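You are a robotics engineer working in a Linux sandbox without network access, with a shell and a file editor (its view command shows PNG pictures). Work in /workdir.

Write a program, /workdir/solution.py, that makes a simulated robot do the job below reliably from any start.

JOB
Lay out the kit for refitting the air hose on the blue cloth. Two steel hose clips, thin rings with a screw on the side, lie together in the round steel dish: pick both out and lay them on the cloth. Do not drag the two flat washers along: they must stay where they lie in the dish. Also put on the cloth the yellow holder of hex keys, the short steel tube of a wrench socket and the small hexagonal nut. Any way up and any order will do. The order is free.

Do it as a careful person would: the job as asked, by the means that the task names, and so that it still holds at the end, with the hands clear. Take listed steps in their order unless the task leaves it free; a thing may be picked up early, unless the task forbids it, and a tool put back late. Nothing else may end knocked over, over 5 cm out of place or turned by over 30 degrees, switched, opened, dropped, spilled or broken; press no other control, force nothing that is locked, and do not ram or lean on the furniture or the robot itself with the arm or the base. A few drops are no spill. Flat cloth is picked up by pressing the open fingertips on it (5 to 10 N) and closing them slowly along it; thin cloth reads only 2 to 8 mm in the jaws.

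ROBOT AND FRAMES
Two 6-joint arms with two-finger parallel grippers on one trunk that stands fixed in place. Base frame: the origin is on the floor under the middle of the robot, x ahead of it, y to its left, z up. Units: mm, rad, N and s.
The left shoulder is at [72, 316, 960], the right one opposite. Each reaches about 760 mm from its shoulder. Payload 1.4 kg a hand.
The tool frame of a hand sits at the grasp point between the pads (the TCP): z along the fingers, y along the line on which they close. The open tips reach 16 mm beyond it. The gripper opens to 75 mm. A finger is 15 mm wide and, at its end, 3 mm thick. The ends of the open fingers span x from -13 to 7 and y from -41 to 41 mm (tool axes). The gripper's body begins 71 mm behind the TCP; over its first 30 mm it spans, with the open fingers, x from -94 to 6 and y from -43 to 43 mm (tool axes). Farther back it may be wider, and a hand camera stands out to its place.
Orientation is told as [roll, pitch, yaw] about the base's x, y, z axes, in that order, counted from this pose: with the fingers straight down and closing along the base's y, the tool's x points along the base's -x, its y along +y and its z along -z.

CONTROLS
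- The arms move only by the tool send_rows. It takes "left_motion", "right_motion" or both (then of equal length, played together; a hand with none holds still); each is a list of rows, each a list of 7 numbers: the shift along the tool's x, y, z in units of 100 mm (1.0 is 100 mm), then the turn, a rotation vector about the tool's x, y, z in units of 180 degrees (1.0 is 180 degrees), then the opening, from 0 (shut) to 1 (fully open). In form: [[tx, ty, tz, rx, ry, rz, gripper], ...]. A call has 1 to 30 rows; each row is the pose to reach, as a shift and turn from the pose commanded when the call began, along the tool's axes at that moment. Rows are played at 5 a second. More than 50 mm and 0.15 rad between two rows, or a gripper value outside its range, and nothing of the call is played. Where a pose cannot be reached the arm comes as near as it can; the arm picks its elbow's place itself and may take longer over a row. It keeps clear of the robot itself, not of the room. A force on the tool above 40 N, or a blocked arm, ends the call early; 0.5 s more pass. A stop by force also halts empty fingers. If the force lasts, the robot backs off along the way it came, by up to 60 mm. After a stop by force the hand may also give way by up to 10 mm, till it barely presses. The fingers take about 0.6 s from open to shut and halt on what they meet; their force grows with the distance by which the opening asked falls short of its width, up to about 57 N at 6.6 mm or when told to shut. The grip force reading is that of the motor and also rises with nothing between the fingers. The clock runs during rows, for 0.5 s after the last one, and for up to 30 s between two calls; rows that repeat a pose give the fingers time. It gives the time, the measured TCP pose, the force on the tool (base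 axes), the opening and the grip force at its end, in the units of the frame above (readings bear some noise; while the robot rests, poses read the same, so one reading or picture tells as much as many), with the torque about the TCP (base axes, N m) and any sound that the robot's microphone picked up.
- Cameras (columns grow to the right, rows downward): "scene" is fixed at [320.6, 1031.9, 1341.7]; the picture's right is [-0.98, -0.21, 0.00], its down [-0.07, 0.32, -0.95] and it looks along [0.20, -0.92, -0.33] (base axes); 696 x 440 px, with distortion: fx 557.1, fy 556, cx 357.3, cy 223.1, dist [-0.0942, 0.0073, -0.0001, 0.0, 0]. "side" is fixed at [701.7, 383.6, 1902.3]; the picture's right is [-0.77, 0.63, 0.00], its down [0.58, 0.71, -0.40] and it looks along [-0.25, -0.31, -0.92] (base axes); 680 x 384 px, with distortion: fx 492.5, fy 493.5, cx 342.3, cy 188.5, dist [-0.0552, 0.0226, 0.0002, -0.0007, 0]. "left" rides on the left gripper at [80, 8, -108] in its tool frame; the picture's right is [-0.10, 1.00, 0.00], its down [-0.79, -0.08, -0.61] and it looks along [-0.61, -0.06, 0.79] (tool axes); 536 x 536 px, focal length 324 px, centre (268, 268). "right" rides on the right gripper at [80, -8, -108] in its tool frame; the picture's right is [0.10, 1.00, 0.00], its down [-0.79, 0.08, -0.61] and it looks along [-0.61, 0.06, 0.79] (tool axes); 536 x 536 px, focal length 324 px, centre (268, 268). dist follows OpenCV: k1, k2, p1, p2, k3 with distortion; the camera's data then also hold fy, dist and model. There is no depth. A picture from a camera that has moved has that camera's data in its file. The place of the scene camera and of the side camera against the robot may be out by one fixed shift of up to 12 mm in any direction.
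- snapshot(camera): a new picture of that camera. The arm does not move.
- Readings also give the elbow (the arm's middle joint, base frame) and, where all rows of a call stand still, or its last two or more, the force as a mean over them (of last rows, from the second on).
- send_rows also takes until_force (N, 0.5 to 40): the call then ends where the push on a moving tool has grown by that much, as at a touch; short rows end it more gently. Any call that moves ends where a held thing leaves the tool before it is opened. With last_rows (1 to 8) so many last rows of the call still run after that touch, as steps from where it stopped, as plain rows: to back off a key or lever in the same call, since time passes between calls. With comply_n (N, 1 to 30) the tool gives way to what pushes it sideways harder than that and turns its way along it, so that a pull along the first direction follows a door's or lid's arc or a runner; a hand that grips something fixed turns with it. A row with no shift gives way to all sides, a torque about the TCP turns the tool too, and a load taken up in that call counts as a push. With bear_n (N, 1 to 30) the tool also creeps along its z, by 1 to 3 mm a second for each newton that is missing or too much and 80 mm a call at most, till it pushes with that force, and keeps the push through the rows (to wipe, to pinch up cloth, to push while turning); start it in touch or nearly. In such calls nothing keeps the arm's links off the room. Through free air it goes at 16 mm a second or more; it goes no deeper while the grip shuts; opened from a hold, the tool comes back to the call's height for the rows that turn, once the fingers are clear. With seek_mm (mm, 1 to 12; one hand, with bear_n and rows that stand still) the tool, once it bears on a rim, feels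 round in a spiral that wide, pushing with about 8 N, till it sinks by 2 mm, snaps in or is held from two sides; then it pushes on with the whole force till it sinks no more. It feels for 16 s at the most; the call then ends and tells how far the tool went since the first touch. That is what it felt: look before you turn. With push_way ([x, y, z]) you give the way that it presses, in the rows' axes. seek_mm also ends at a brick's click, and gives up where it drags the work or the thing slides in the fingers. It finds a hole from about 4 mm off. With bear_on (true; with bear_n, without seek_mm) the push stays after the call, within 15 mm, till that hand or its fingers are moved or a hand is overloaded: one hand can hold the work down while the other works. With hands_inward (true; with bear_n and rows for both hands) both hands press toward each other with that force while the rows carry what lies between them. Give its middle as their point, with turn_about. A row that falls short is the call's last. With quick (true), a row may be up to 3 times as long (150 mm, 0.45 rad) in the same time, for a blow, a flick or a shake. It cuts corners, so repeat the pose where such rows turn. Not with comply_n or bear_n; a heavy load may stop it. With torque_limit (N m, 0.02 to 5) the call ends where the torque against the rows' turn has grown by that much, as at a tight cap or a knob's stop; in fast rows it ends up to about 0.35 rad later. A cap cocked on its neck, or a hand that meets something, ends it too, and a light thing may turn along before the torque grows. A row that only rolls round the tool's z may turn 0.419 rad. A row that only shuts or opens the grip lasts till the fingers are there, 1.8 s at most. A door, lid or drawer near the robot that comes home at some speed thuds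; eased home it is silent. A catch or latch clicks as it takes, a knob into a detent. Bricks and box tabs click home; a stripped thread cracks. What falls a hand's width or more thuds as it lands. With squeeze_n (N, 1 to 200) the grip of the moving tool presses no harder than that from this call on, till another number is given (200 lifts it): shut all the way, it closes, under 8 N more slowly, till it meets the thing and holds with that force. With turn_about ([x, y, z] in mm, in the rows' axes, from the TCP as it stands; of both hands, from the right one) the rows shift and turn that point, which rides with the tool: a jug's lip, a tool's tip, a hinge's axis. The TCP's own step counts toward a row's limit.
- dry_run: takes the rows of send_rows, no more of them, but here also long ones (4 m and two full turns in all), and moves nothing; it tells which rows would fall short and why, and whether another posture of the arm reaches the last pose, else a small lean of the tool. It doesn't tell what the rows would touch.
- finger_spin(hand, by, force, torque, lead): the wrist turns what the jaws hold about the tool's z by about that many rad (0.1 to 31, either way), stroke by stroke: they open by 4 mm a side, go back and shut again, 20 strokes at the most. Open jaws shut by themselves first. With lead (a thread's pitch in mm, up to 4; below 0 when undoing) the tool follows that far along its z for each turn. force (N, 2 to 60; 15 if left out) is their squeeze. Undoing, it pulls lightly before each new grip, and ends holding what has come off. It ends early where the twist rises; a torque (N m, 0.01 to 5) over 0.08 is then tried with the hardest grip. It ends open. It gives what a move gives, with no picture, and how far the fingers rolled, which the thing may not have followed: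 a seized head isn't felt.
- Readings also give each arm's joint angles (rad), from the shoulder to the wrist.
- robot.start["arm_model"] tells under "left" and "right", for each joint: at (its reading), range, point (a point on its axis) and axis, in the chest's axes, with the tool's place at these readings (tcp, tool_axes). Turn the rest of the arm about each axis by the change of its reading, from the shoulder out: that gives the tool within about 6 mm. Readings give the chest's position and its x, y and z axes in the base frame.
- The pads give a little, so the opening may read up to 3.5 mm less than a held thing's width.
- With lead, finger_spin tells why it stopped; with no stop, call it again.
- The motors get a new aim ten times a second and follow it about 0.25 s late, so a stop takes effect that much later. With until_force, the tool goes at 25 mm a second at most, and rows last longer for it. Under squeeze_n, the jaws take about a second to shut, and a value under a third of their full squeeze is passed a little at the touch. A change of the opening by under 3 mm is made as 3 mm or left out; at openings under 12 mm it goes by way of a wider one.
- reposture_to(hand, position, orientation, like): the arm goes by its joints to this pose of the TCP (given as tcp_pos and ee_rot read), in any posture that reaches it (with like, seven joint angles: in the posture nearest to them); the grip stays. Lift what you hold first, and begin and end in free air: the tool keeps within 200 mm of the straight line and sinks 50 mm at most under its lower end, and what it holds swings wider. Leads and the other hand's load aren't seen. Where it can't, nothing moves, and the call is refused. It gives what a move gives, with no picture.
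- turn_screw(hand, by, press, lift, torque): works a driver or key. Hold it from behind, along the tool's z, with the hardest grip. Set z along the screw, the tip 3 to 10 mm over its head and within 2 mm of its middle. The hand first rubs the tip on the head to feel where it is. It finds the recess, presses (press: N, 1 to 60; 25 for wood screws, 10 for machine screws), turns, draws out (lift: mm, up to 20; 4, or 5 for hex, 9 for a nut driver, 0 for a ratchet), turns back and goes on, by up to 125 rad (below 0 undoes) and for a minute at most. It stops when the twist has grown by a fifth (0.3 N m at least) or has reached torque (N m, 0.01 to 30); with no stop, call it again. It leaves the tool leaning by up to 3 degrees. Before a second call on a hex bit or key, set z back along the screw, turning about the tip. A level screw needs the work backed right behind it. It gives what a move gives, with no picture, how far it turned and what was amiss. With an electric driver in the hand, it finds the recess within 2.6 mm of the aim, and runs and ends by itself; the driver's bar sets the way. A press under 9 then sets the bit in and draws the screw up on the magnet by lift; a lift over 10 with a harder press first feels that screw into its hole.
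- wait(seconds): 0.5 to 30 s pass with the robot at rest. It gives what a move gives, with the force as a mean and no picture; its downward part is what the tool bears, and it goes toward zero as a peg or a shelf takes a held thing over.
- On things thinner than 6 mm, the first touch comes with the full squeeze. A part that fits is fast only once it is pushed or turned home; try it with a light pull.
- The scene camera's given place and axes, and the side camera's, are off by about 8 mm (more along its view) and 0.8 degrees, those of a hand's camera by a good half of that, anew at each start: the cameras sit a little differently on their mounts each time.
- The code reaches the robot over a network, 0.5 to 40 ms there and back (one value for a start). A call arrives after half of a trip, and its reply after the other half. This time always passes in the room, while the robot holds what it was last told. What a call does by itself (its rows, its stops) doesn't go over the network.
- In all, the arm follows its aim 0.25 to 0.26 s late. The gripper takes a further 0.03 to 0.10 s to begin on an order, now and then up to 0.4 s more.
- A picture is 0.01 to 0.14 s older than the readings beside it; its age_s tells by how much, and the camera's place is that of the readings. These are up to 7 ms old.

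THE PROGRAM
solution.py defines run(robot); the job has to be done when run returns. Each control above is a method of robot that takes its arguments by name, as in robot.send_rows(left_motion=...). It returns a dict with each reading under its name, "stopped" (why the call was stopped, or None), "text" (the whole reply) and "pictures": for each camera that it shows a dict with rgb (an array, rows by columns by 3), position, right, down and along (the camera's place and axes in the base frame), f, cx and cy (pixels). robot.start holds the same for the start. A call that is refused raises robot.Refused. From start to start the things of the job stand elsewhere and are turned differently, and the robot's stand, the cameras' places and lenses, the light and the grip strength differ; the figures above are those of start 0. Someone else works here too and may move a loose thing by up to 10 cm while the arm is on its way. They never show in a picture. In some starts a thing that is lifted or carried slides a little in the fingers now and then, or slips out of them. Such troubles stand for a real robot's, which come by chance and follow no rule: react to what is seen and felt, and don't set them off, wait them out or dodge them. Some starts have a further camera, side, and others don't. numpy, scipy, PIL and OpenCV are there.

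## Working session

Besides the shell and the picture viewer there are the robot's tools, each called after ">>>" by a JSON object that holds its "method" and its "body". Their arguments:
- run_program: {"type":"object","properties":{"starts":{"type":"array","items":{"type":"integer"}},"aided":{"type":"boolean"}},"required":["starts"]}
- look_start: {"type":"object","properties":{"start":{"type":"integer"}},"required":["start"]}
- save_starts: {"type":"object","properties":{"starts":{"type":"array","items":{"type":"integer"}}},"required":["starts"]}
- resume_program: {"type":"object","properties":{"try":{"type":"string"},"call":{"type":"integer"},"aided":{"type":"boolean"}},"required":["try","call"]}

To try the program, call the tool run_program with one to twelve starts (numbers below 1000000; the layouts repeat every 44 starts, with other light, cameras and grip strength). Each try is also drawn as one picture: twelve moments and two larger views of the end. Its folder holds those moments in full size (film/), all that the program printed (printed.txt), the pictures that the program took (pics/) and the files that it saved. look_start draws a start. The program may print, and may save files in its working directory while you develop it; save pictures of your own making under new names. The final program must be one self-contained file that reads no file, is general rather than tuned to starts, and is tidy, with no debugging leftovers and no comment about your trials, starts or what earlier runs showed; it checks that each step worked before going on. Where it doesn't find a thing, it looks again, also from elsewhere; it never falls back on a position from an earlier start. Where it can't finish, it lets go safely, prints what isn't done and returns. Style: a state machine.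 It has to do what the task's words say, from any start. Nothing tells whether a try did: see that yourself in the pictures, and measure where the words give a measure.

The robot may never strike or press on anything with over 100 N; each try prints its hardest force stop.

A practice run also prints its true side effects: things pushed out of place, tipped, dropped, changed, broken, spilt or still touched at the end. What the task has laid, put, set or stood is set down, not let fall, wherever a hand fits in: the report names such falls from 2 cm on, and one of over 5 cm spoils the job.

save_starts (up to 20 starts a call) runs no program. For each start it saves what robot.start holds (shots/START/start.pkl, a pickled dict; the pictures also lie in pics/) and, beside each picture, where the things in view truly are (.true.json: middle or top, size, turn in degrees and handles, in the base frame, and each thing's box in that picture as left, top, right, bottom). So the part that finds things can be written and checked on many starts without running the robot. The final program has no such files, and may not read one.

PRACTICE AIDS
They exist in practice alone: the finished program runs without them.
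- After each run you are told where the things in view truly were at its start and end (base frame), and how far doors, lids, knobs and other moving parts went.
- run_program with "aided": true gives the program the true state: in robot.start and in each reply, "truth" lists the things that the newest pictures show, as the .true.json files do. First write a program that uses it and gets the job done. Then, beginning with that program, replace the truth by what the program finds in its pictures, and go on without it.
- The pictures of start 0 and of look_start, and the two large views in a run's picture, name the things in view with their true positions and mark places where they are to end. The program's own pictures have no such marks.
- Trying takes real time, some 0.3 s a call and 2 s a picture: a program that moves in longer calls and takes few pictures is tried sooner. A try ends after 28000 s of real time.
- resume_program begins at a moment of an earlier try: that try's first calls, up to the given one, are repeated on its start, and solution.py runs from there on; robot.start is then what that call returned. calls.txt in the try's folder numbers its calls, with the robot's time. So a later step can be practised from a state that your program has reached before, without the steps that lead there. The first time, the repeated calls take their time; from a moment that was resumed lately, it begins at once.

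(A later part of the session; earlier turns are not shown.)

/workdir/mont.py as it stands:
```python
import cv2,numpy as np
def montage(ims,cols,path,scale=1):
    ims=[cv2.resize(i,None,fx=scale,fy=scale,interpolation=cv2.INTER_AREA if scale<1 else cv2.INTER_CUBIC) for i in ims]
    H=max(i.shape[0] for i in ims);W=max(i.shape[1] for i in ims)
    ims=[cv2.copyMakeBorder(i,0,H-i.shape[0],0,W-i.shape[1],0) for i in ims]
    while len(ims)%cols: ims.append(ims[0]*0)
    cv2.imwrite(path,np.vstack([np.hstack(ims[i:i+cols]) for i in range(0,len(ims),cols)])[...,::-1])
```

```bash
cd /workdir; cat src/g_plan.py src/c_view.py
```

```text
LEANS = rad(np.arange(14, 51, 3))
HOVER, TOUCH_GAP, DRAG_LENGTH = 45.0, 2.5, 70.0
CARRY_HEIGHTS = np.arange(28.0, 90.0, 4.0)
BETWEEN_ARMS, RELAY_COST = np.array([450.0, 0.0, 0.0]), 9.0
Grip = namedtuple("Grip", "offset yaw lean roll")
Plan = namedtuple("Plan", "cost arm grip spot drag")


def hand_points(opening):
    """Points on the fingers and on the camera, in tool axes from the fingertips."""
    levels = np.array([0, 7, 14, 22, 33, 44, 55, 72])
    depths, thicknesses = (np.interp(levels, -FINGER[:, 3, 2], size) for size in (FINGER[:, 3, 0], FINGER[:, 3, 1]))
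    fingers = [[x * depth, side * (opening / 2 + y * thickness), -level]
               for level, depth, thickness in zip(levels, depths, thicknesses)
               for x in (0, 0.5, 1) for y in (0, 1) for side in (-1, 1)]
    box = np.array([[x, y, z] for x in (-18, 18) for y in (-26, -9, 9, 26) for z in (0, -24)])
    return np.vstack([fingers, CAMERA + box @ turn([0, -CAMERA_TILT, 0]).T])


def hand_at(poses, opening):
    return poses[:, None, :3] + hand_points(opening) @ np.swapaxes(hand_axes(*poses[:, 3:].T), 1, 2)


def riding(points, pose, poses):
    """Where points that the hand holds at one pose come to be at others, if only its place and yaw change."""
    return poses[:, None, :3] + (points - pose[:3]) @ np.swapaxes(turn(np.outer(poses[:, 3] - pose[3], UP)), 1, 2)


def gap(points, walls):
    """The least distance between the walls and each set of points."""
    least = np.full(points.shape[:-2], 100.0)
    for a, b, inner, outer, top in walls:
        span, away = (b - a)[:2], points[..., :2] - a[:2]
        distance = norm(away - np.clip(away @ span / (span @ span + 1e-9), 0, 1)[..., None] * span)
        least = np.minimum(least, np.maximum(np.maximum(inner - distance, distance - outer), points[..., 2] - top).min(-1))
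    return least


def shortfall(value, wanted, least):
    """A cost that grows from 0 to 4 as a value drops from wanted to least, and is endless below that."""
    return np.where(value < least, np.inf, 4 * (np.maximum(wanted - value, 0) / (wanted - least))**2)


def off_bearing(arm, place, yaw):
    return (yaw - arm.bearing(place) + np.pi) % (2 * np.pi) - np.pi


def lean_cost(lean):
    return ((lean - rad(20)) / rad(10))**2


def pose_costs(arm, poses, opening, walls, least_bend):
    """How hard it is for the arm to come down to each pose; a nearly straight elbow makes it sway."""
    if not len(poses):
        return np.zeros(0)
    costs = shortfall(arm.bend_at(poses), rad(52), least_bend) + 0.5 * off_bearing(arm, poses[:, :3], poses[:, 3])**2
    costs[arm.bend_at(poses + [0, 0, HOVER, 0, 0, 0]) < least_bend - rad(10)] = np.inf
    able = np.isfinite(costs)
    if able.any():
        costs[able] += 2 * shortfall(gap(hand_at(poses[able], opening), walls), 14, 2)
    return costs


def grip_pose(arm, thing, grip):
    """The pose in which the lower fingertip is on the surface and the pads are at the grip's point."""
    tip = thing.foot + grip.offset - heading(grip.yaw) * (9 - 11.5 * grip.lean)
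    tip[2] += TOUCH_GAP + abs(np.sin(grip.roll)) * np.cos(grip.lean) * (thing.opening / 2 + 3)
    return np.r_[tip, arm.bearing(tip) + off_bearing(arm, tip, grip.yaw), grip.lean, grip.roll]


def way_out(thing, walls):
    """A small shift that takes the thing away from its nearest neighbours."""
    ways = heading(ANY_YAW)
    return thing.nudge * ways[gap(thing.outline() + 5 * ways[:, None], walls).argmax()]


def best_grip(arm, thing, lean, walls, failed_yaws):
    """The fingers are set off a little, so that in closing they draw the thing away from its neighbours."""
    aside = way_out(thing, walls)
    options = [(Grip(offset + aside, yaw, lean, roll), cost + (roll / rad(12))**2)
               for offset, yaw, cost in thing.grips() for roll in thing.rolls]
    poses = np.array([grip_pose(arm, thing, grip) for grip, _ in options])
    costs = pose_costs(arm, poses, thing.opening, walls + thing.walls()[1:], rad(30)) + [cost for _, cost in options]
    costs += 1.5 * (np.cos(poses[:, 3:4] - failed_yaws) > 0.95).sum(1)
    return costs.min(), options[costs.argmin()][0]


def best_spot(arms, thing, grip, area, walls):
    """A pose that suits the arms and lays the thing well inside a cloth-sized area, apart from other things."""
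    start = grip_pose(arms[0], thing, grip)
    tips = grid(CLOTH_SIDE / 2, 10) @ turn(UP * area[2]).T[:2] + [*area[:2], BENCH_Z + CLOTH_TOP]
    poses = np.vstack([np.c_[tips, arms[0].bearing(tips) + swing, np.tile([grip.lean, 0], (len(tips), 1))]
                       for swing in rad(np.arange(-60, 61, 15))])
    outlines = riding(thing.gripped(grip.yaw).outline(), np.r_[start[:2], thing.foot[2], start[3:]], poses)
    costs = shortfall(cloth_margin(area, outlines), 26, 8) + norm(poses[:, :2] - start[:2]) / 150
    able = np.isfinite(costs)
    costs[able] += shortfall(gap(outlines[able], walls), 24, 7)
    for arm in arms:
        able = np.isfinite(costs)
        costs[able] += pose_costs(arm, poses[able], thing.opening, walls, rad(37))
    return costs.min(), poses[costs.argmin()]


def best_plan(arms, thing, cloth, walls, partners, failed_yaws):
    """The easiest way to take the thing and lay it down with one lean of the hand, or None.

    It goes to the cloth; where that is a long stretch, it first goes to a place that all the partners reach.
    """
    best = Plan(np.inf, None, None, None, False)
    far_off = cloth_margin(BETWEEN_ARMS, thing.place[None]) < 0
    for relay in (False, True)[:1 + far_off]:
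        for arm in arms:
            others = [other for other in partners if relay and other is not arm]
            for lean in LEANS:
                cost, grip = best_grip(arm, thing, lean, walls, failed_yaws)
                cost += lean_cost(lean) + RELAY_COST * relay
                if cost < best.cost:
                    more, spot = best_spot([arm, *others], thing, grip, BETWEEN_ARMS if relay else cloth, walls)
                    best = min(best, Plan(cost + more, arm, grip, spot, False), key=lambda plan: plan.cost)
    return best if best.arm else None


def best_drag(arms, thing, cloth, walls):
    """The easiest way to set the shut fingers on top of a long thing and draw it nearer, or None."""
    best = Plan(np.inf, None, None, None, True)
    for arm in arms:
        yaw = arm.bearing(thing.place)
        for swerve in rad([0, -25, 25, -50, 50]):
            shift = -heading(yaw + swerve) * DRAG_LENGTH
            swept = np.vstack([thing.outline() + shift * share for share in (0.5, 1)])
            if gap(swept, walls) < 5 or cloth_margin(cloth, swept[:, None]).max() > -5:
                continue
            for lean, along in product(LEANS + rad(9), steps(40, 20)):
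                grip = Grip(heading(thing.yaw) * along + UP * 2 * thing.rest.middle, yaw, lean, 0.0)
                poses = grip_pose(arm, thing, grip) + np.outer([0, 1], np.r_[shift, 0, 0, 0])
                cost = pose_costs(arm, poses, 0, walls, rad(26)).sum() + lean_cost(lean) / 2 + (along / 25)**2 + 9 * swerve**2
                best = min(best, Plan(cost, arm, grip, poses[1], True), key=lambda plan: plan.cost)
    return best if best.arm else None


def carry_path(arm, thing, start, goal, walls):
    """Waypoints that keep the held thing low, and lead round other things rather than over them."""
    best_cost, best = np.inf, None
    share = np.linspace(0, 1, 17)[:, None]
    aside = np.r_[np.cross(UP, goal[:3] - start[:3]) / (norm((goal - start)[:2]) + 1), 0, 0, 0]
    for bulge in steps(150, 30):
        poses = start + (goal - start) * share + aside * bulge * np.sin(np.pi * share)
        points = np.concatenate([hand_at(poses, thing.opening), riding(thing.outline(), start, poses)], axis=1)
        blocked = np.array([gap(points + UP * height, walls) < 16 for height in CARRY_HEIGHTS[:-1]])
        heights = np.pad(CARRY_HEIGHTS[blocked.sum(0)], 1, mode="edge")
        poses[:, 2] += np.max([heights[:-2], heights[1:-1], heights[2:]], axis=0)
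        beyond = arm.bend_at(poses) < rad(22)
        cost = poses[:, 2].max() + norm(np.diff(poses[:, :2], axis=0)).sum() / 8 + 100 * beyond.sum()
        if cost < best_cost:
            best_cost, best = cost, poses
    return best


class View:
    """A hand camera's picture, with the place that the arm's present calibration gives it."""

    def __init__(self, arm, picture):
        self.arm, self.rgb, self.width = arm, picture["rgb"], arm.width
        self.focal, self.centre = picture["f"], np.array([picture["cx"], picture["cy"]]) - 0.5
        self.read_tip, self.read_tool = arm.read_pose()
        self.jacobian = arm.jacobian(self.read_tip, self.read_tool)
        self.mount_place = self.read_tool.T @ (picture["position"] - self.read_tip)
        self.mount_axes = self.read_tool.T @ np.array([picture[k] for k in ("right", "down", "along")]).T
        self.locate()

    def locate(self):
        error = self.jacobian @ self.arm.errors
        self.tip, self.tool = self.read_tip + error[:3], turn(error[3:]) @ self.read_tool
        self.place = self.tip + self.tool @ (self.mount_place + self.arm.camera_shift)
        self.axes = self.tool @ self.mount_axes

    def project(self, points):
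        local = (points - self.place) @ self.axes
        return local[..., :2] / np.maximum(local[..., 2:], 1.0) * self.focal + self.centre

    def rays(self, pixels):
        flat = (pixels - self.centre) / self.focal
        return np.concatenate([flat, np.ones_like(flat[..., :1])], -1) @ self.axes.T

    def on_plane(self, pixels, height):
        rays = self.rays(pixels)
        return self.place + rays * ((height - self.place[2]) / np.minimum(rays[..., 2], -1e-3))[..., None]

    @cached_property
    def clear(self):
        """1 where the hand's own fingers and body do not hide the room."""
        mask = np.ones(self.rgb.shape[:2], np.uint8)
        for side in (-1, 1):
            for part in (FINGER[:2], FINGER[1:]):
                corners = (part.reshape(-1, 3) + [0, self.width / 2, 0]) * [1, side, 1]
                pixels = self.project(self.tip + corners @ self.tool.T)
                cv2.fillConvexPoly(mask, cv2.convexHull(np.round(pixels).astype(np.int32)), 0)
        mask[int(self.project(self.tip + self.tool @ FINGER[-1, 0])[1]):] = 0
        return cv2.erode(mask, np.ones((7, 7), np.uint8), borderValue=0)

    @property
    def hues(self):
        """How blue and how yellow each pixel is, with the bench taken as grey."""
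        red, green, blue = cv2.split(cv2.GaussianBlur(self.rgb / self.arm.white, (0, 0), 0.8).astype(np.float32))
        return (blue - red) / (blue + red + 40), (np.minimum(red, green) - blue) / (np.minimum(red, green) + blue + 40)

    @cached_property
    def slope(self):
        """The brightness gradient as complex numbers, in units of what counts as a clear edge."""
        grey = np.log(cv2.GaussianBlur(self.rgb.mean(2, dtype=np.float32), (0, 0), 0.8) + 30)
        slope = (cv2.Scharr(grey, -1, 1, 0) + 1j * cv2.Scharr(grey, -1, 0, 1)) / 32
        return (slope / (0.01 + 2 * np.median(np.abs(slope[:250]))) * self.clear).astype(np.complex64)

    @lru_cache(maxsize=9)
    def edges(self, blur, thin=False):
        """Per pixel: the edge's direction without sign (doubled angle) and with sign. Thin edges leave out shading."""
        signed = self.slope / np.sqrt(np.abs(self.slope)**2 + 1)
        field = np.dstack([signed**2, signed]).view(np.float32)
        if not thin:
            return cv2.GaussianBlur(field, (0, 0), blur)
        ridges = cv2.Canny(*(np.int16(100 * part) for part in (self.slope.real, self.slope.imag)), 40, 80, L2gradient=True)
        field = cv2.GaussianBlur(field * (ridges[..., None] > 0), (0, 0), blur) * 2.5 * blur
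        return field / np.maximum(1, norm(field[..., :2]))[..., None]

    def without(self, things, shift=0.0):
        """A copy of the view, from a place corrected by shift, that is blind to the edges of those things."""
        view = copy(self)
        view.place, view.clear = self.place + shift, self.clear.copy()
        for thing in things:
            points = thing.place + thing.edges(view.place - thing.place)[:, :3] @ thing.rest.tilt.T
            pieces = np.stack([points[:-1], points[1:]], 1)[norm(np.diff(points, axis=0)) < 8]
            cv2.polylines(view.clear, np.round(view.project(pieces)).astype(np.int32), False, 0, 4)
        view.slope = self.slope * view.clear
        return view

    @cached_property
    def busy(self):
        """How rich in edges the surroundings of each pixel are, 0 to 1."""
        strength = np.abs(self.slope)**2
        return cv2.GaussianBlur(strength / (strength + 4), (0, 0), 5)

    @cached_property
    def spots(self):
        """Pixels at which something stands out from the bench."""
        peaks = (self.busy == cv2.dilate(self.busy, np.ones((15, 15)))) & (self.busy > 0.04)
        return np.argwhere(peaks)[:, ::-1].astype(float)

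    def patches(self, mask, least_area):
        """Outlines (pixels) of a mask's patches, each with a flag for the points that no finger or border cuts."""
        mask = cv2.morphologyEx(mask.astype(np.uint8) & self.clear, cv2.MORPH_OPEN, np.ones((3, 3), np.uint8))
        inner = cv2.erode(self.clear, np.ones((5, 5), np.uint8))
        outlines = [c[:, 0] for c in cv2.findContours(mask, cv2.RETR_EXTERNAL, cv2.CHAIN_APPROX_NONE)[0]
                    if cv2.contourArea(c) >= least_area]
        return [(c.astype(float), inner[c[:, 1], c[:, 0]] > 0) for c in outlines]


def white_point(views):
    """The camera's colour cast, from the bench that fills most of its pictures."""
    pixels = np.vstack([v.rgb[:200:4, ::4].reshape(-1, 3) for v in views]).astype(float)
    pixels = pixels[(pixels.min(1) > 50) & (pixels.max(1) < 240)]
    return np.median(pixels / pixels.mean(1, keepdims=True), axis=0)


def sample(image, pixels):
    """The image's values at sub-pixel places, 0 outside of it."""
    flat = pixels.reshape(-1, 2).astype(np.float32)
    spare = -len(flat) % 1024
    grid = np.pad(flat, ((0, spare), (0, 0))).reshape(-1, 1024, 2)
    values = cv2.remap(image, grid, None, cv2.INTER_LINEAR)
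    return values.reshape(-1, *image.shape[2:])[:len(flat)].reshape(*pixels.shape[:-1], *image.shape[2:])


def find_fingertips(views):
    """Pixels of the two open fingers' tips, and how clearly they stand out (0 to 1)."""
    view = views[0]
    grey = np.percentile([v.rgb.mean(2) for v in views], 70, axis=0).astype(np.float32)
    grey = np.log(cv2.GaussianBlur(grey, (0, 0), 0.7) + 10)
    tips, scores = [], []
    for side in (-1, 1):
        outline = np.array([[-12, 0, 0], [0, 0, 0], [0, 2.9, 0], [1, 6, -20]]) + [0, view.width / 2, 0]
        outline = view.project(view.tip + (outline * [1, side, 1]) @ view.tool.T)
        spots, normals = [], []
        for a, b, count in zip(outline, outline[1:], (10, 6, 12)):
            spots += list(np.linspace(a, b, count))
            normals += [1.2 * np.array([b[1] - a[1], a[0] - b[0]]) / norm(b - a) * side] * count
        shift = np.zeros(2)
        for reach, step in ((60, 0.7), (2, 0.2)):
            shifts = shift + grid(reach, step)
            pixels = spots + shifts[:, None]
            score = np.tanh((sample(grey, pixels + normals) - sample(grey, pixels - normals)) / 0.8).mean(1)
            shift = shifts[score.argmax()]
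        tips.append(outline[1:3].mean(0) + shift)
        scores.append(score.max())
    return np.array(tips), min(scores)


def camera_shift(view, tips):
    """How far the camera truly sits from its given place on the hand (tool axes), told by the fingertips."""
    rays = view.rays(tips) @ view.tool
    ranges = np.linalg.lstsq(np.c_[-rays[0], rays[1]], [0, view.width + 2.9, 0], rcond=None)[0]
    return -(rays * ranges[:, None]).mean(0) - view.mount_place
```

```bash
cd /workdir; cat src/d_cloth.py src/x_log.py src/x_drop.py ed.py tr.py dg.py; ls runs
```

```text
CLOTH_SIDE, CLOTH_TOP = 200.0, 2.0
ERROR_SIZES = np.r_[3, 3, 3, rad([1, 1.5, 2, 3, 3, 3])]


def cloth_corners(cloth):
    """Corners of the cloth at [x, y, yaw]."""
    centre = np.array([cloth[0], cloth[1], BENCH_Z + CLOTH_TOP])
    return centre + heading(cloth[2] + rad([45, 135, 225, 315])) * CLOTH_SIDE / np.sqrt(2)


def cloth_margin(cloth, points):
    """How far each set of points stays inside the cloth's edges."""
    local = (points[..., :2] - cloth[:2]) @ turn(UP * cloth[2])[:2, :2]
    return CLOTH_SIDE / 2 - np.abs(local).max((-1, -2))


def cloth_outline(view):
    """The free border (pixels) of the largest light blue patch that could be the cloth, and its bounding rectangle."""
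    best, best_area = None, 5000
    for outline, free in view.patches(view.hues[0] > 0.12, 1200):
        points = view.on_plane(outline, BENCH_Z).astype(np.float32)[:, :2].copy()
        centre, size, yaw = cv2.minAreaRect(points)
        area = cv2.contourArea(points)
        if area > best_area and max(size) < 2.2 * CLOTH_SIDE and 380 < centre[0] < 900 and free.sum() > 60:
            best, best_area = (outline[free][::6], np.r_[centre, rad(yaw)], area * free.mean()**2), area
    return best


def inside_by(view, pixels, corners):
    """How many pixels each of the pixels lies inside the picture of a convex polygon."""
    local = (corners - view.place) @ view.axes
    normals = np.cross(local, np.roll(local, -1, 0))
    normals *= (np.sign(normals @ local.mean(0)) / norm(normals[:, :2]))[:, None]
    return (np.c_[pixels - view.centre, np.full(len(pixels), view.focal)] @ normals.T).min(1)


def robust_fit(misfit, start, prior=lambda x: x, scales=(30, 6, 1.5)):
    """Least squares on misfits in pixels, which heeds the large ones less and less."""
    x = np.array(start, float)
    for scale in scales:
        def residuals(x):
            miss = misfit(x)
            return np.r_[np.sign(miss) * np.sqrt(np.log1p((miss / scale)**2)) * scale / 3, prior(x)]
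        x = least_squares(residuals, x, max_nfev=25).x
    return x, np.median(np.abs(misfit(x)))


def calibrate(arms, views):
    """Fits the arms' reading errors so that all views show one flat square cloth. Returns that cloth."""
    seen = [(view, *found) for view in views if (found := cloth_outline(view))]
    if not seen:
        return None
    first = max(seen, key=lambda s: s[3])[2]
    seen = [(view, pixels) for view, pixels, box, _ in seen if norm(box[:2] - first[:2]) < CLOTH_SIDE]

    def apply(x):
        for k, arm in enumerate(arms):
            arm.errors = x[3 + 9 * k:12 + 9 * k] * ERROR_SIZES
        return first + x[:3] * [40, 40, 0.3]

    def misfit(x):
        corners = cloth_corners(apply(x))
        for view in views:
            view.locate()
        return np.concatenate([inside_by(view, pixels, corners) + 0.5 for view, pixels in seen])

    def prior(x):
        return np.r_[x, np.ravel([view.tip[:2] - view.read_tip[:2] for view in views]) / 12]

    x, miss = robust_fit(misfit, np.zeros(3 + 9 * len(arms)), prior)
    misfit(x)
    return apply(x) if miss < 3 else None


def refit_cloth(view, cloth):
    """The cloth as one more view shows it, near where it was or else wherever it now lies."""
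    found = cloth_outline(view)
    if found is None:
        return cloth
    size = np.array([10, 10, 0.05])
    for first in (cloth, found[1]):
        x, miss = robust_fit(lambda x: inside_by(view, found[0], cloth_corners(first + x * size)) + 0.5, np.zeros(3))
        if miss < 4:
            return first + x * size
    return cloth


import pickle, time, traceback
class Logged:
    def __init__(s, robot):
        s.r = robot; s.start = robot.start; s.Refused = robot.Refused; s.log = []; s.tag = 'start'; s.last = {}; s.job = None; s.note('start', {}, robot.start)
    def note(s, name, kw, rep):
        d = {k: v for k, v in rep.items() if k not in ('text', 'pictures')}
        if name != 'snapshot': s.last = dict(d); s.last.pop('truth', None)
        d = {**s.last, **d}
        d['pictures'] = {c: {**p, 'rgb': cv2.imencode('.png', p['rgb'])[1]} for c, p in rep.get('pictures', {}).items()} if name != 'start' else {}
        d['call'] = name; d['kw'] = kw; d['tag'] = s.tag; d['text'] = rep.get('text', '')[:400]
        if s.job and s.job.target is not None: d['target'] = (type(s.job.target).__name__, s.job.target.foot, s.job.target.yaw, s.job.dish and s.job.dish.foot)
        if s.job: d['cal'] = {a.side: (a.errors.copy(), a.camera_shift.copy(), a.white.copy()) for a in s.job.arms}
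        s.log.append(d)
    def __getattr__(s, name):
        f = getattr(s.r, name)
        def g(**kw):
            rep = f(**kw); s.note(name, kw, rep); return rep
        return g
_LOG = []; _R = [None]
np.set_printoptions(precision=1, suppress=True, linewidth=200)
def _say(*a): _LOG.append(f'[{len(_R[0].log)-1}] ' + ' '.join(str(x) for x in a))
def _t(t): return 'None' if t is None else f'{type(t).__name__} s{t.score:.2f} {t.foot} y{np.degrees(t.yaw):.0f}' + ('' if t.upright else ' LYING')
def _p(p): return np.r_[p[:3], np.degrees(p[3:])]
def _wrap(cls, name, after):
    f = getattr(cls, name)
    def g(self, *a, **k):
        r = f(self, *a, **k); after(self, r, *a, **k); return r
    g.__name__ = name; setattr(cls, name, g)
def _state(name):
    f = getattr(Job, name)
    def g(self):
        _R[0].tag = name; _say('==', name, self.item.kind.__name__ if self.item else '', self.arm.side if self.arm else '', f't={_R[0].last.get("t")}')
        r = f(self)
        if name == 'prepare' and r.__name__ == 'approach': _say('   plan', round(self.plan.cost, 1), 'DRAG' if self.plan.drag else 'RELAY' * int(cloth_margin(self.cloth, self.plan.spot[None]) < 0), 'out', way_out(self.item.seen, self.walls(self.item)), 'grip', self.plan.grip.offset, np.degrees(self.plan.grip[1:]), 'spot', _p(self.plan.spot))
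        if name == 'find_cloth': _say('   cloth', self.cloth, [(a.errors[:3], np.degrees(a.errors[3:]), a.camera_shift) for a in self.arms])
        if name in ('grip', 'lift', 'carry', 'set_down', 'drag'): _say('   width', self.arm.width, 'pose', _p(self.arm.pose), 'stopped', self.arm.reading.get("stopped"))
        if name == 'check_cloth': _say('   cloth', self.cloth, [round(cloth_margin(self.cloth, i.seen.outline())) for i in self.items if i.seen])
        return r
    g.__name__ = name; setattr(Job, name, g)
for _n in STATES: _state(_n)
_last = [None]
def _found(cls):
    f = cls.__dict__['find'].__func__
    def g(c, *a, **k): _last[0] = f(c, *a, **k); return _last[0]
    cls.find = classmethod(g)
_found(Thing); _found(Holder)
_wrap(Job, 'track', lambda s, r, *a: _say('   track', r, _t(_last[0]), 'miss', (grip_pose(s.arm, s.target, s.plan.grip) - s.arm.pose)[:3] @ turn(UP * s.plan.grip.yaw)))
_wrap(Job, 'recognise', lambda s, r, *a, **k: _say('   recognise', r, _t(_last[0])))
def _leaning(c, views, feet, f=Clip.find_leaning):
    r = f(views, feet); _say('   leaning', f's{r.score:.2f}', r.place, 'tilt', round(np.degrees(np.arccos(r.rest.tilt[2, 2]))), 'y', round(np.degrees(r.yaw))); return r
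Clip.find_leaning = classmethod(_leaning)
_wrap(Job, 'sightings', lambda s, r, *a, **k: _say('   sightings', '; '.join(_t(t) for t in r[:4])))
_wrap(Job, 'inspect_dish', lambda s, r, *a, **k: _say('   dish', bool(r), _t(s.dish)))
_wrap(Arm, 'ease_off', lambda s, r: _say('   eased', _p(s.pose)))
_wrap(Arm, 'feel_down', lambda s, r, place, **k: _say('   feel', r, 'at', s.pose[:3] - place[:3]))
_wrap(Job, 'descend', lambda s, r: _say('   after touch miss', (s.grip_pose() - s.arm.pose)[:3] @ turn(UP * s.plan.grip.yaw)))
def _played(s, r, *a, **k):
    _R[0].log[-1].update(pose=s.pose, aim=s.aim, side=s.side)
    if not r: _say('   STOP', s.reading.get('stopped'))
_wrap(Arm, 'play', _played)
_wrap(Job, '__init__', lambda s, r, robot: setattr(robot, 'job', s))
_run = run
def run(robot):
    _R[0] = robot = Logged(robot); del _LOG[:]; t0 = time.process_time()
    try: _run(robot)
    except Exception: _say(traceback.format_exc()); print(traceback.format_exc()[-600:])
    finally:
        _say('cpu', time.process_time() - t0)
        pickle.dump(robot.log, open('log.pkl', 'wb')); open('trace.txt', 'w').write('\n'.join(_LOG) + '\n')

KIT = (Clip, Clip); MAX_PICKS = 8; MAX_SEARCHES = SEARCHES
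_move = Arm.move; _drops = [0]
def _dropping(self, *path, **k):
    job = _R[0].job
    if _R[0].tag == 'carry' and len(path) > 5 and _drops[0] < DROPS:
        _drops[0] += 1
        rng = np.random.default_rng(int(abs(job.held_at[0]) * 1e4))
        r = np.array([norm((p - job.held_at + np.r_[job.target.place, 0, 0, 0])[:2] - job.dish.place[:2]) for p in path])
        ok = [i for i in range(1, len(path) - 1) if 22 < r[i] < 85]
        if ok:
            n = rng.choice(ok); _say('   DROP at r', r[n])
            poses = [self.as_read(p) for p in path[:n + 1]]
            _move(self, *path[:n + 1], step=15, rest=0)
            self.opening = 15.0; _move(self, path[n + 1], rest=0); self.shift(UP * 25); self.opening = 0.0; self.shift(UP * 1); return False
    return _move(self, *path, **k)
Arm.move = _dropping
def sub(f,a,b,n=1):
    s=open(f'src/{f}.py').read(); assert s.count(a)>=1,(f,a); open(f'src/{f}.py','w').write(s.replace(a,b) if n==0 else s.replace(a,b,n))
def between(f,a,b,new):
    s=open(f'src/{f}.py').read(); i=s.index(a); j=s.index(b,i) if b else len(s); open(f'src/{f}.py','w').write(s[:i]+new+s[j:])
import sys,re,glob
def short(f):
    out=[];cur=''
    for l in open(f+'/trace.txt'):
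        m=re.match(r'\[(\d+)\] +(.*)',l)
        if not m: out.append('!'+l.strip()[:150]); continue
        n,t=m.groups(); w=t.split()
        if w[0]=='==':
            s=w[1]
            if s=='prepare': out.append(f'\n  {w[2]}/{w[3][0]}[{n}]')
            elif s in('retreat','put_back','find_cloth','find_dish'): out.append(s.upper()+f'[{n}]')
            elif s=='descend': out.append('d')
            elif s=='finish': out.append(f'\n  fin[{n}] {w[-1]}')
        elif w[0] in('recognise','track') and w[1]=='False': out.append(f'{w[0][:3]}-{w[2][:2]}{w[3][2:]}[{n}]')
        elif w[0]=='STOP': out.append('STOP:'+t[t.find(':')+1:][:28]+f'[{n}]')
        elif w[0]=='leaning': out.append(f'LEAN{w[1][2:]}t{w[-3]}[{n}]')
        elif w[0]=='DROP': out.append('DROP')
        elif w[0]=='plan': out.append('p'+w[1]+(w[2] if w[2].isupper() else ''))
        elif w[0]=='feel': out.append('f'+('' if w[1]=='True' else 'FAIL')+'%.0f'%float(t[t.rfind('[')+1:-1].split()[2]))
        elif w[0]=='width' and cur=='grip': out.append('w'+w[1])
        elif w[0]=='cloth' and cur in('check_cloth','find_cloth') and w[1]!='None': x=t[t.find('[')+1:].split(); out.append('c(%.0f,%.0f)'%(float(x[0]),float(x[1])))
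        elif w[0] in('Traceback',): out.append(t[:100])
        if w[0]=='==': cur=w[1]
    return ' '.join(out)
for a in sys.argv[1:]:
    for f in sorted(glob.glob("runs/"+a)): print(f[5:],short(f) if glob.glob(f+"/trace.txt") else "no trace")
from ds import *
def views(f):
    L=pickle.load(open(f+'/log.pkl','rb')); r=Fake(); r.start=L[0]; V={}
    for i,l in enumerate(L):
        for h,p in l['pictures'].items():
            if h not in('left','right'): continue
            a=Arm(r,h); a.reading=l; a.errors,a.camera_shift,a.white=l['cal'][h]
            v=View(a,{**p,'rgb':cv2.imdecode(p['rgb'],1)}); v.tag=l['tag']; v.truth=l.get('truth',[]); v.i=i; v.run=f; V[i]=v
    return V,L
def lab(im,t):
    im=im.copy(); cv2.putText(im,str(t),(4,16),0,0.55,(255,255,0),2); return im
if __name__=='__main__':
    f=sys.argv[1] if '/' in sys.argv[1] else 'runs/'+sys.argv[1]
    V,L=views(f); ids=[int(x) for x in sys.argv[2:]]
    montage([lab(V[i].rgb[:400,60:500],i) for i in ids],4 if len(ids)>4 else len(ids),'mine/m.png',0.85 if len(ids)>3 else 1.2)
def crop(v,p,r=60,size=420):
    c=v.project(np.array(p,float)); M=np.array([[size/2/r,0,size/2-c[0]*size/2/r],[0,size/2/r,size/2-c[1]*size/2/r]])
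    return lab(cv2.warpAffine(v.rgb,M,(size,size),flags=cv2.INTER_CUBIC),v.i)
def over(V,L,i,r=70,size=400):
    """snapshot with the target as estimated afterwards"""
    v=V[i]; k,foot,yaw,dish=L[i+1]['target']; im=crop(v,foot,r,size); c=v.project(foot); K=globals()[k]
    for KK,p,col in((K,foot+UP*K.rests[0].middle,(255,0,0)),(Dish,dish+UP*21,(0,255,0))):
        if hasattr(KK,'edges'):
            for q in (v.project(KK.edges(v.place-p)[:,:3]+p)-c)*size/2/r+size/2: cv2.circle(im,tuple(int(x) for x in q),1,col,-1)
    return im
004_start1
005_start10
005_start19
005_start25
005_start7
006_start0
006_start2
006_start4
007_start11
007_start12
007_start24
007_start25
007_start3
007_start30
007_start39
007_start5
007_start7
007_start8
008_start11
008_start2
008_start24
009_start11
009_start2
009_start24
010_start0
010_start2
011_start2
011_start24
012_start0
012_start11
012_start2
012_start24
012_start25
012_start4
013_start11
013_start12
013_start17
013_start24
013_start25
013_start26
013_start39
013_start7
014_start11
014_start13
014_start14
014_start16
014_start19
014_start21
014_start29
014_start30
014_start32
014_start37
015_start15
015_start16
015_start29
015_start32
015_start6
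015_start9
016_start18
016_start20
016_start23
016_start27
016_start28
016_start31
017_start34
017_start35
017_start36
017_start38
017_start40
017_start41
018_start36
019_start18
019_start20
019_start23
019_start27
019_start35
019_start36
020_start28
020_start31
020_start34
020_start38
020_start40
020_start41
020_start42
020_start43
021_start29
021_start35
021_start36
021_start38
021_start40
021_start41
```

```bash
cd /workdir; python3 tr.py '021_*'; cat t44.py; python3 t44.py '021_*' 2>&1 | tail -40
```

```text
021_start29 FIND_CLOTH[4] c(606,-200) FIND_DISH[38] 
  Clip/r[45] p8.5 d f-2 w0.6 DROP PUT_BACK[71] c(606,-201) LEAN.53t0[82] LEAN.52t0[82] 
  Clip/r[82] LEAN.61t0[88] LEAN.53t0[88] p8.3 d f0 w3.4 DROP PUT_BACK[111] c(606,-201) rec-Cl.01[118] LEAN.37t0[124] LEAN.31t0[124] rec-Cl.17[152] LEAN.39t0[158] LEAN.31t83[158] rec-Cl.01[160] LEAN.28t54[166] LEAN.31t52[180] rec-Cl.02[182] LEAN.23t54[188] rec-Cl0.07[190] LEAN.30t19[196] LEAN.30t72[232] rec-Cl.18[235] LEAN.41t50[241] 
  Clip/l[241] rec-Cl0.00[243] LEAN.42t65[249] 
  Clip/r[250] LEAN.31t58[283] LEAN.43t0[296] 
  Clip/r[296] LEAN.33t89[312] LEAN.40t0[318] 
  Clip/r[318] LEAN.35t0[334] p4.2 tra-Cl.20[336] RETREAT[336] LEAN.34t85[353] rec-Cl.17[372] LEAN.31t10[378] rec-Cl.07[380] LEAN.35t86[386] 
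  Clip/r[386] p6.8 d f-2 w2.5 f21 f18 c(606,-204) 
  Clip/r[430] p4.9 d f2 d f0 w2.8 f15 f14 c(607,-208) 
  fin[500] t=718.8
021_start35 FIND_CLOTH[4] c(604,-208) FIND_DISH[38] 
  Clip/r[45] p7.7 d f-1 w3.1 DROP PUT_BACK[73] c(605,-209) rec-Cl.05[80] LEAN.47t88[86] 
  Clip/r[86] p7.0 d f-0 w3.4 DROP PUT_BACK[111] c(605,-208) LEAN.50t0[122] 
  Clip/r[122] LEAN.51t0[128] p5.3 d f1 w3.2 f0 c(604,-209) 
  fin[171] t=222.8
021_start36 FIND_CLOTH[4] c(596,-206) FIND_DISH[38] 
  Clip/r[45] p7.3 d f-2 w0.8 DROP PUT_BACK[72] c(596,-206) rec-Cl.23[79] LEAN.42t0[85] 
  Clip/r[85] LEAN.58t0[91] LEAN.56t0[91] p6.6 d f0 w2.5 DROP PUT_BACK[114] c(596,-207) LEAN.60t5[125] LEAN.42t0[125] 
  Clip/r[125] LEAN.59t5[131] LEAN.40t70[131] p10.8 d fFAIL-3 w1.0 f-4 c(596,-208) rec-Cl.10[167] LEAN.19t11[173] LEAN.60t3[181] LEAN.40t90[181] 
  Clip/r[181] LEAN.58t5[187] LEAN.42t103[187] p11.1 d fFAIL-0 w0.0 PUT_BACK[202] c(596,-208) LEAN.59t3[213] LEAN.41t0[213] 
  fin[213] t=314.3
021_start38 FIND_CLOTH[4] c(594,-255) FIND_DISH[38] 
  Clip/r[45] p5.2 d f-1 w2.9 DROP PUT_BACK[71] c(594,-256) LEAN.59t0[82] LEAN.54t0[82] 
  Clip/r[82] LEAN.61t0[88] LEAN.57t0[88] p9.4 d f2 w2.8 DROP PUT_BACK[112] c(595,-256) LEAN.45t21[123] LEAN.45t0[123] 
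  Clip/r[123] LEAN.47t22[129] LEAN.44t0[129] p11.4 d fFAIL-2 w3.2 f-7 c(596,-257) 
  Clip/r[170] LEAN.49t0[176] p3.2 d f2 w3.2 f1 c(599,-257) 
  fin[215] t=283.3
021_start40 FIND_CLOTH[4] c(602,-300) FIND_DISH[33] 
  Clip/r[39] p4.6 d f-1 w2.4 DROP PUT_BACK[65] c(602,-301) rec-Cl.01[72] LEAN.60t0[78] 
  Clip/r[78] LEAN.57t0[84] LEAN.57t0[84] p8.0 d f2 w3.1 DROP PUT_BACK[106] c(603,-301) rec-Cl.01[113] LEAN.52t53[119] LEAN.51t0[119] 
  Clip/r[119] LEAN.54t0[125] LEAN.48t51[125] p9.9 d fFAIL-0 w3.8 f-20 c(604,-300) 
  Clip/r[167] LEAN.54t0[173] p2.8 d f0 w3.1 f5 c(604,-301) 
  fin[208] t=263.5
021_start41 FIND_CLOTH[4] c(601,-202) FIND_DISH[38] 
  Clip/r[45] p8.6 d f-0 w0.6 DROP PUT_BACK[70] c(600,-202) LEAN.62t0[81] LEAN.51t0[81] 
  Clip/r[81] LEAN.55t0[87] LEAN.42t0[87] p5.4 d f-2 w2.8 DROP PUT_BACK[111] c(601,-203) rec-Cl0.02[118] LEAN.58t0[124] 
  Clip/r[124] p1.8 d f-1 w0.6 f-0 c(603,-203) 
  Clip/r[167] LEAN.61t0[173] p7.8 d f0 w4.0 f-0 c(605,-202) 
  fin[216] t=271.5
import pickle,glob,sys,numpy as np
# clip poses (relative to the dish) after each mishap
for f in sorted(sum([glob.glob('runs/'+a+'/log.pkl') for a in sys.argv[1:]],[])):
    L=pickle.load(open(f,'rb')); out=[]; pend=False; dish=None; last=None
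    for i,l in enumerate(L):
        T=l.get('truth',[]); C=[t for t in T if t['name']=='hose clip']; D=[t for t in T if 'dish' in t['name']]
        if D: dish=np.array(D[0]['centre'])*[1,1,0]
        if l['call']=='snapshot' and len(C)==2 and l['tag'] in('check_cloth','search','finish'):
            s=' '.join('(%d,%d,%d t%d y%d)'%(*(t['centre']-dish),t['tilt'],t['yaw']) for t in C)
            if s!=last: out.append(f'[{i}]'+s); last=s
    print(f[5:-8],'\n   '.join(out[1:]))
021_start29 [76](1,-40,900 t0 y-80) (0,22,900 t0 y-90)
   [116](1,-40,900 t0 y-80) (1,-66,928 t8 y-83)
   [428](18,-38,900 t0 y-50) (-64,-56,906 t102 y-17)
   [498](27,-30,903 t4 y-63) (-78,-64,886 t175 y-33)
021_start35 [78](-1,-87,899 t91 y-1) (0,22,900 t0 y-90)
   [116](-1,-87,899 t91 y-1) (0,-23,900 t0 y-79)
   [169](-1,-87,899 t91 y-1) (9,-164,887 t0 y-76)
021_start36 [77](-6,-40,900 t0 y-91) (0,22,900 t0 y-90)
   [119](-6,-39,900 t0 y-89) (5,-42,909 t2 y-64)
   [165](-6,-39,900 t0 y-89) (6,-42,909 t2 y-64)
021_start38 [76](-5,-31,900 t0 y-90) (0,22,900 t0 y-90)
   [117](-5,-31,900 t0 y-90) (3,-44,907 t23 y-67)
   [168](-3,-30,900 t0 y-89) (5,-153,887 t0 y-83)
   [213](53,-210,887 t0 y-89) (8,-153,887 t0 y-82)
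021_start40 [70](-5,-31,899 t175 y87) (0,22,900 t0 y-90)
   [111](-6,-29,899 t175 y90) (27,-48,913 t55 y-83)
   [165](-8,-25,899 t175 y97) (44,-144,887 t0 y-99)
   [206](6,-206,885 t175 y108) (44,-144,887 t0 y-99)
021_start41 [75](1,-39,900 t0 y-75) (0,22,900 t0 y-90)
   [116](25,-117,886 t175 y83) (0,22,900 t0 y-90)
   [165](10,-158,885 t175 y104) (0,22,900 t0 y-90)
   [214](11,-158,885 t175 y106) (77,-187,887 t0 y-98)
```

```bash
cd /workdir; cp -r src src_021; cat ds.py; ls -t t5*.py | head; cat t54.py; grep -n "leaning" runs/021_start36/trace.txt | head -20; tail -1 runs/021_start36/trace.txt
```

```text
import pickle,glob,sys,os
for f in ['a_core','b_arm','c_view','d_cloth','e_shapes','f_things','g_plan','h_job']:
    if os.path.exists(f'src/{f}.py'): exec(open(f'src/{f}.py').read())
from mont import montage
np.set_printoptions(precision=1,suppress=True,linewidth=200)
class Fake: pass
def load(f):
    L=pickle.load(open(f+'/log.pkl','rb')); r=Fake(); r.start=L[0]
    A={h:Arm(r,h) for h in('left','right')}; V=[]; T=[]
    for i,l in enumerate(L):
        for h,p in l['pictures'].items():
            if h not in A: continue
            A[h].reading=l; v=View(A[h],{**p,'rgb':cv2.imdecode(p['rgb'],1)}); v.tag=l['tag']; v.truth=l.get('truth',[]); v.i=i; v.run=f; V.append(v)
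        if l['tag']=='until4':
            h='left' if 'left_motion' in l['kw'] else 'right'; A[h].reading=l; T.append((h,A[h].read_pose()))
    return A,V,T,L
RUNS=sorted(glob.glob('runs/00[67]_*'))
def prep(f):
    A,V,T,L=load(f)
    for h in A:
        vs=[v for v in V if v.arm.side==h and v.tag=='survey']
        t,s=find_fingertips(vs); A[h].camera_shift=camera_shift(vs[0],t); A[h].white=white_point(vs)
    for v in V: v.locate()
    return A,V,T,L
def cal(f):
    A,V,T,L=prep(f); c=calibrate(list(A.values()),[v for v in V if v.tag in('survey','cloth')])
    for v in V: v.locate()
    return A,V,L,c
def draw(im,v,edges,tilt,place,yaw,col=(255,0,0),S=1,o=(0,0)):
    axes=turn(UP*yaw)@tilt; s=edges((v.place-place)@axes)
    for p in v.project(place+s[:,:3]@axes.T): cv2.circle(im,tuple(np.round(((p-o+0.5)*S-0.5)*16).astype(int)),24,col,-1,cv2.LINE_AA,4)
def crop(v,place,R,S):
    p=np.round(v.project(place)).astype(int); o=p-R
    im=cv2.copyMakeBorder(v.rgb,300,300,300,300,0)[o[1]+300:o[1]+300+2*R,o[0]+300:o[0]+300+2*R]
    return cv2.resize(im,None,fx=S,fy=S,interpolation=cv2.INTER_CUBIC),o
t55.py
t54.py
t53.py
t52.py
t51.py
t50.py
t5.py
from dg import *
import time
Clip.rests=(Clip.rests[0],*(Rest(turn(heading(a)*np.pi/2),28.0,(0.0,)) for a in ANY_YAW[:18:2]))
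class J(Job):
    def __init__(s): pass
for f in sorted(sum([glob.glob('runs/'+a) for a in sys.argv[1:]],[])):
    if not os.path.exists(f+'/log.pkl'): continue
    V,L=views(f); n=0
    for i,v in V.items():
        C=[t for t in v.truth if t['name']=='hose clip' and 25<t['tilt']<155]; D=[t for t in v.truth if 'dish' in t['name']]
        if not C or not D or v.tag not in('search','check_cloth'): continue
        c=np.array(C[0]['centre']); d=np.array(D[0]['centre']); p=v.project(c)
        if norm((c-d)[:2])<65 or norm(c-v.place)<250 or not(30<p[0]<500 and 25<p[1]<230): continue
        n+=1
        if n>5: break
        j=J(); j.arms=[v.arm]; j.dish=Dish(1,L[i]['target'][3]+UP*21,0,Dish.rests[0]); j.cloth=np.array([*(d[:2]+[50,-200]),0.11])
        K={'nut':Nut,'socket':Socket,'hose clip':Clip,'hex key set':Holder}
        others=[j.dish]+[K[t['name']](1,t['centre'],rad(t['yaw']),K[t['name']].rests[0]) for t in v.truth if t['name'] in K and t is not C[0]]
        t0=time.time(); S=j.sightings(Clip,[v],others,True)
        print(f[5:],i,'tilt',C[0]['tilt'],'d%.0f'%norm(c-v.place),'%.1fs'%(time.time()-t0),[(round(float(s.score),2),int(norm((s.place-c)[:2])),s.upright) for s in S[:4]])
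46:[85]    leaning s0.42 [543.1 -43.9 904.8] tilt 0 y 0
55:[91]    leaning s0.58 [550.   19.1 904.2] tilt 0 y 0
56:[91]    leaning s0.56 [543.5 -43.7 903.4] tilt 0 y 0
84:[125]    leaning s0.60 [554.1 -43.5 911.8] tilt 5 y 0
85:[125]    leaning s0.42 [543.  -41.3 903.4] tilt 0 y 0
94:[131]    leaning s0.59 [554.9 -43.5 911.7] tilt 5 y 0
95:[131]    leaning s0.40 [523.4 -50.3 918.4] tilt 70 y 164
119:[173]    leaning s0.19 [ 563.6 -167.3  883.4] tilt 11 y 50
130:[181]    leaning s0.60 [555.1 -43.9 910.7] tilt 3 y 0
131:[181]    leaning s0.40 [524.9 -51.2 916.4] tilt 90 y 174
140:[187]    leaning s0.58 [555.6 -43.5 911.5] tilt 5 y 0
141:[187]    leaning s0.42 [519.6 -49.8 918.6] tilt 103 y -10
164:[213]    leaning s0.59 [555.1 -43.2 911.9] tilt 3 y 0
165:[213]    leaning s0.41 [543.2 -41.4 903.4] tilt 0 y 0
[217] cpu 74.499719081
```

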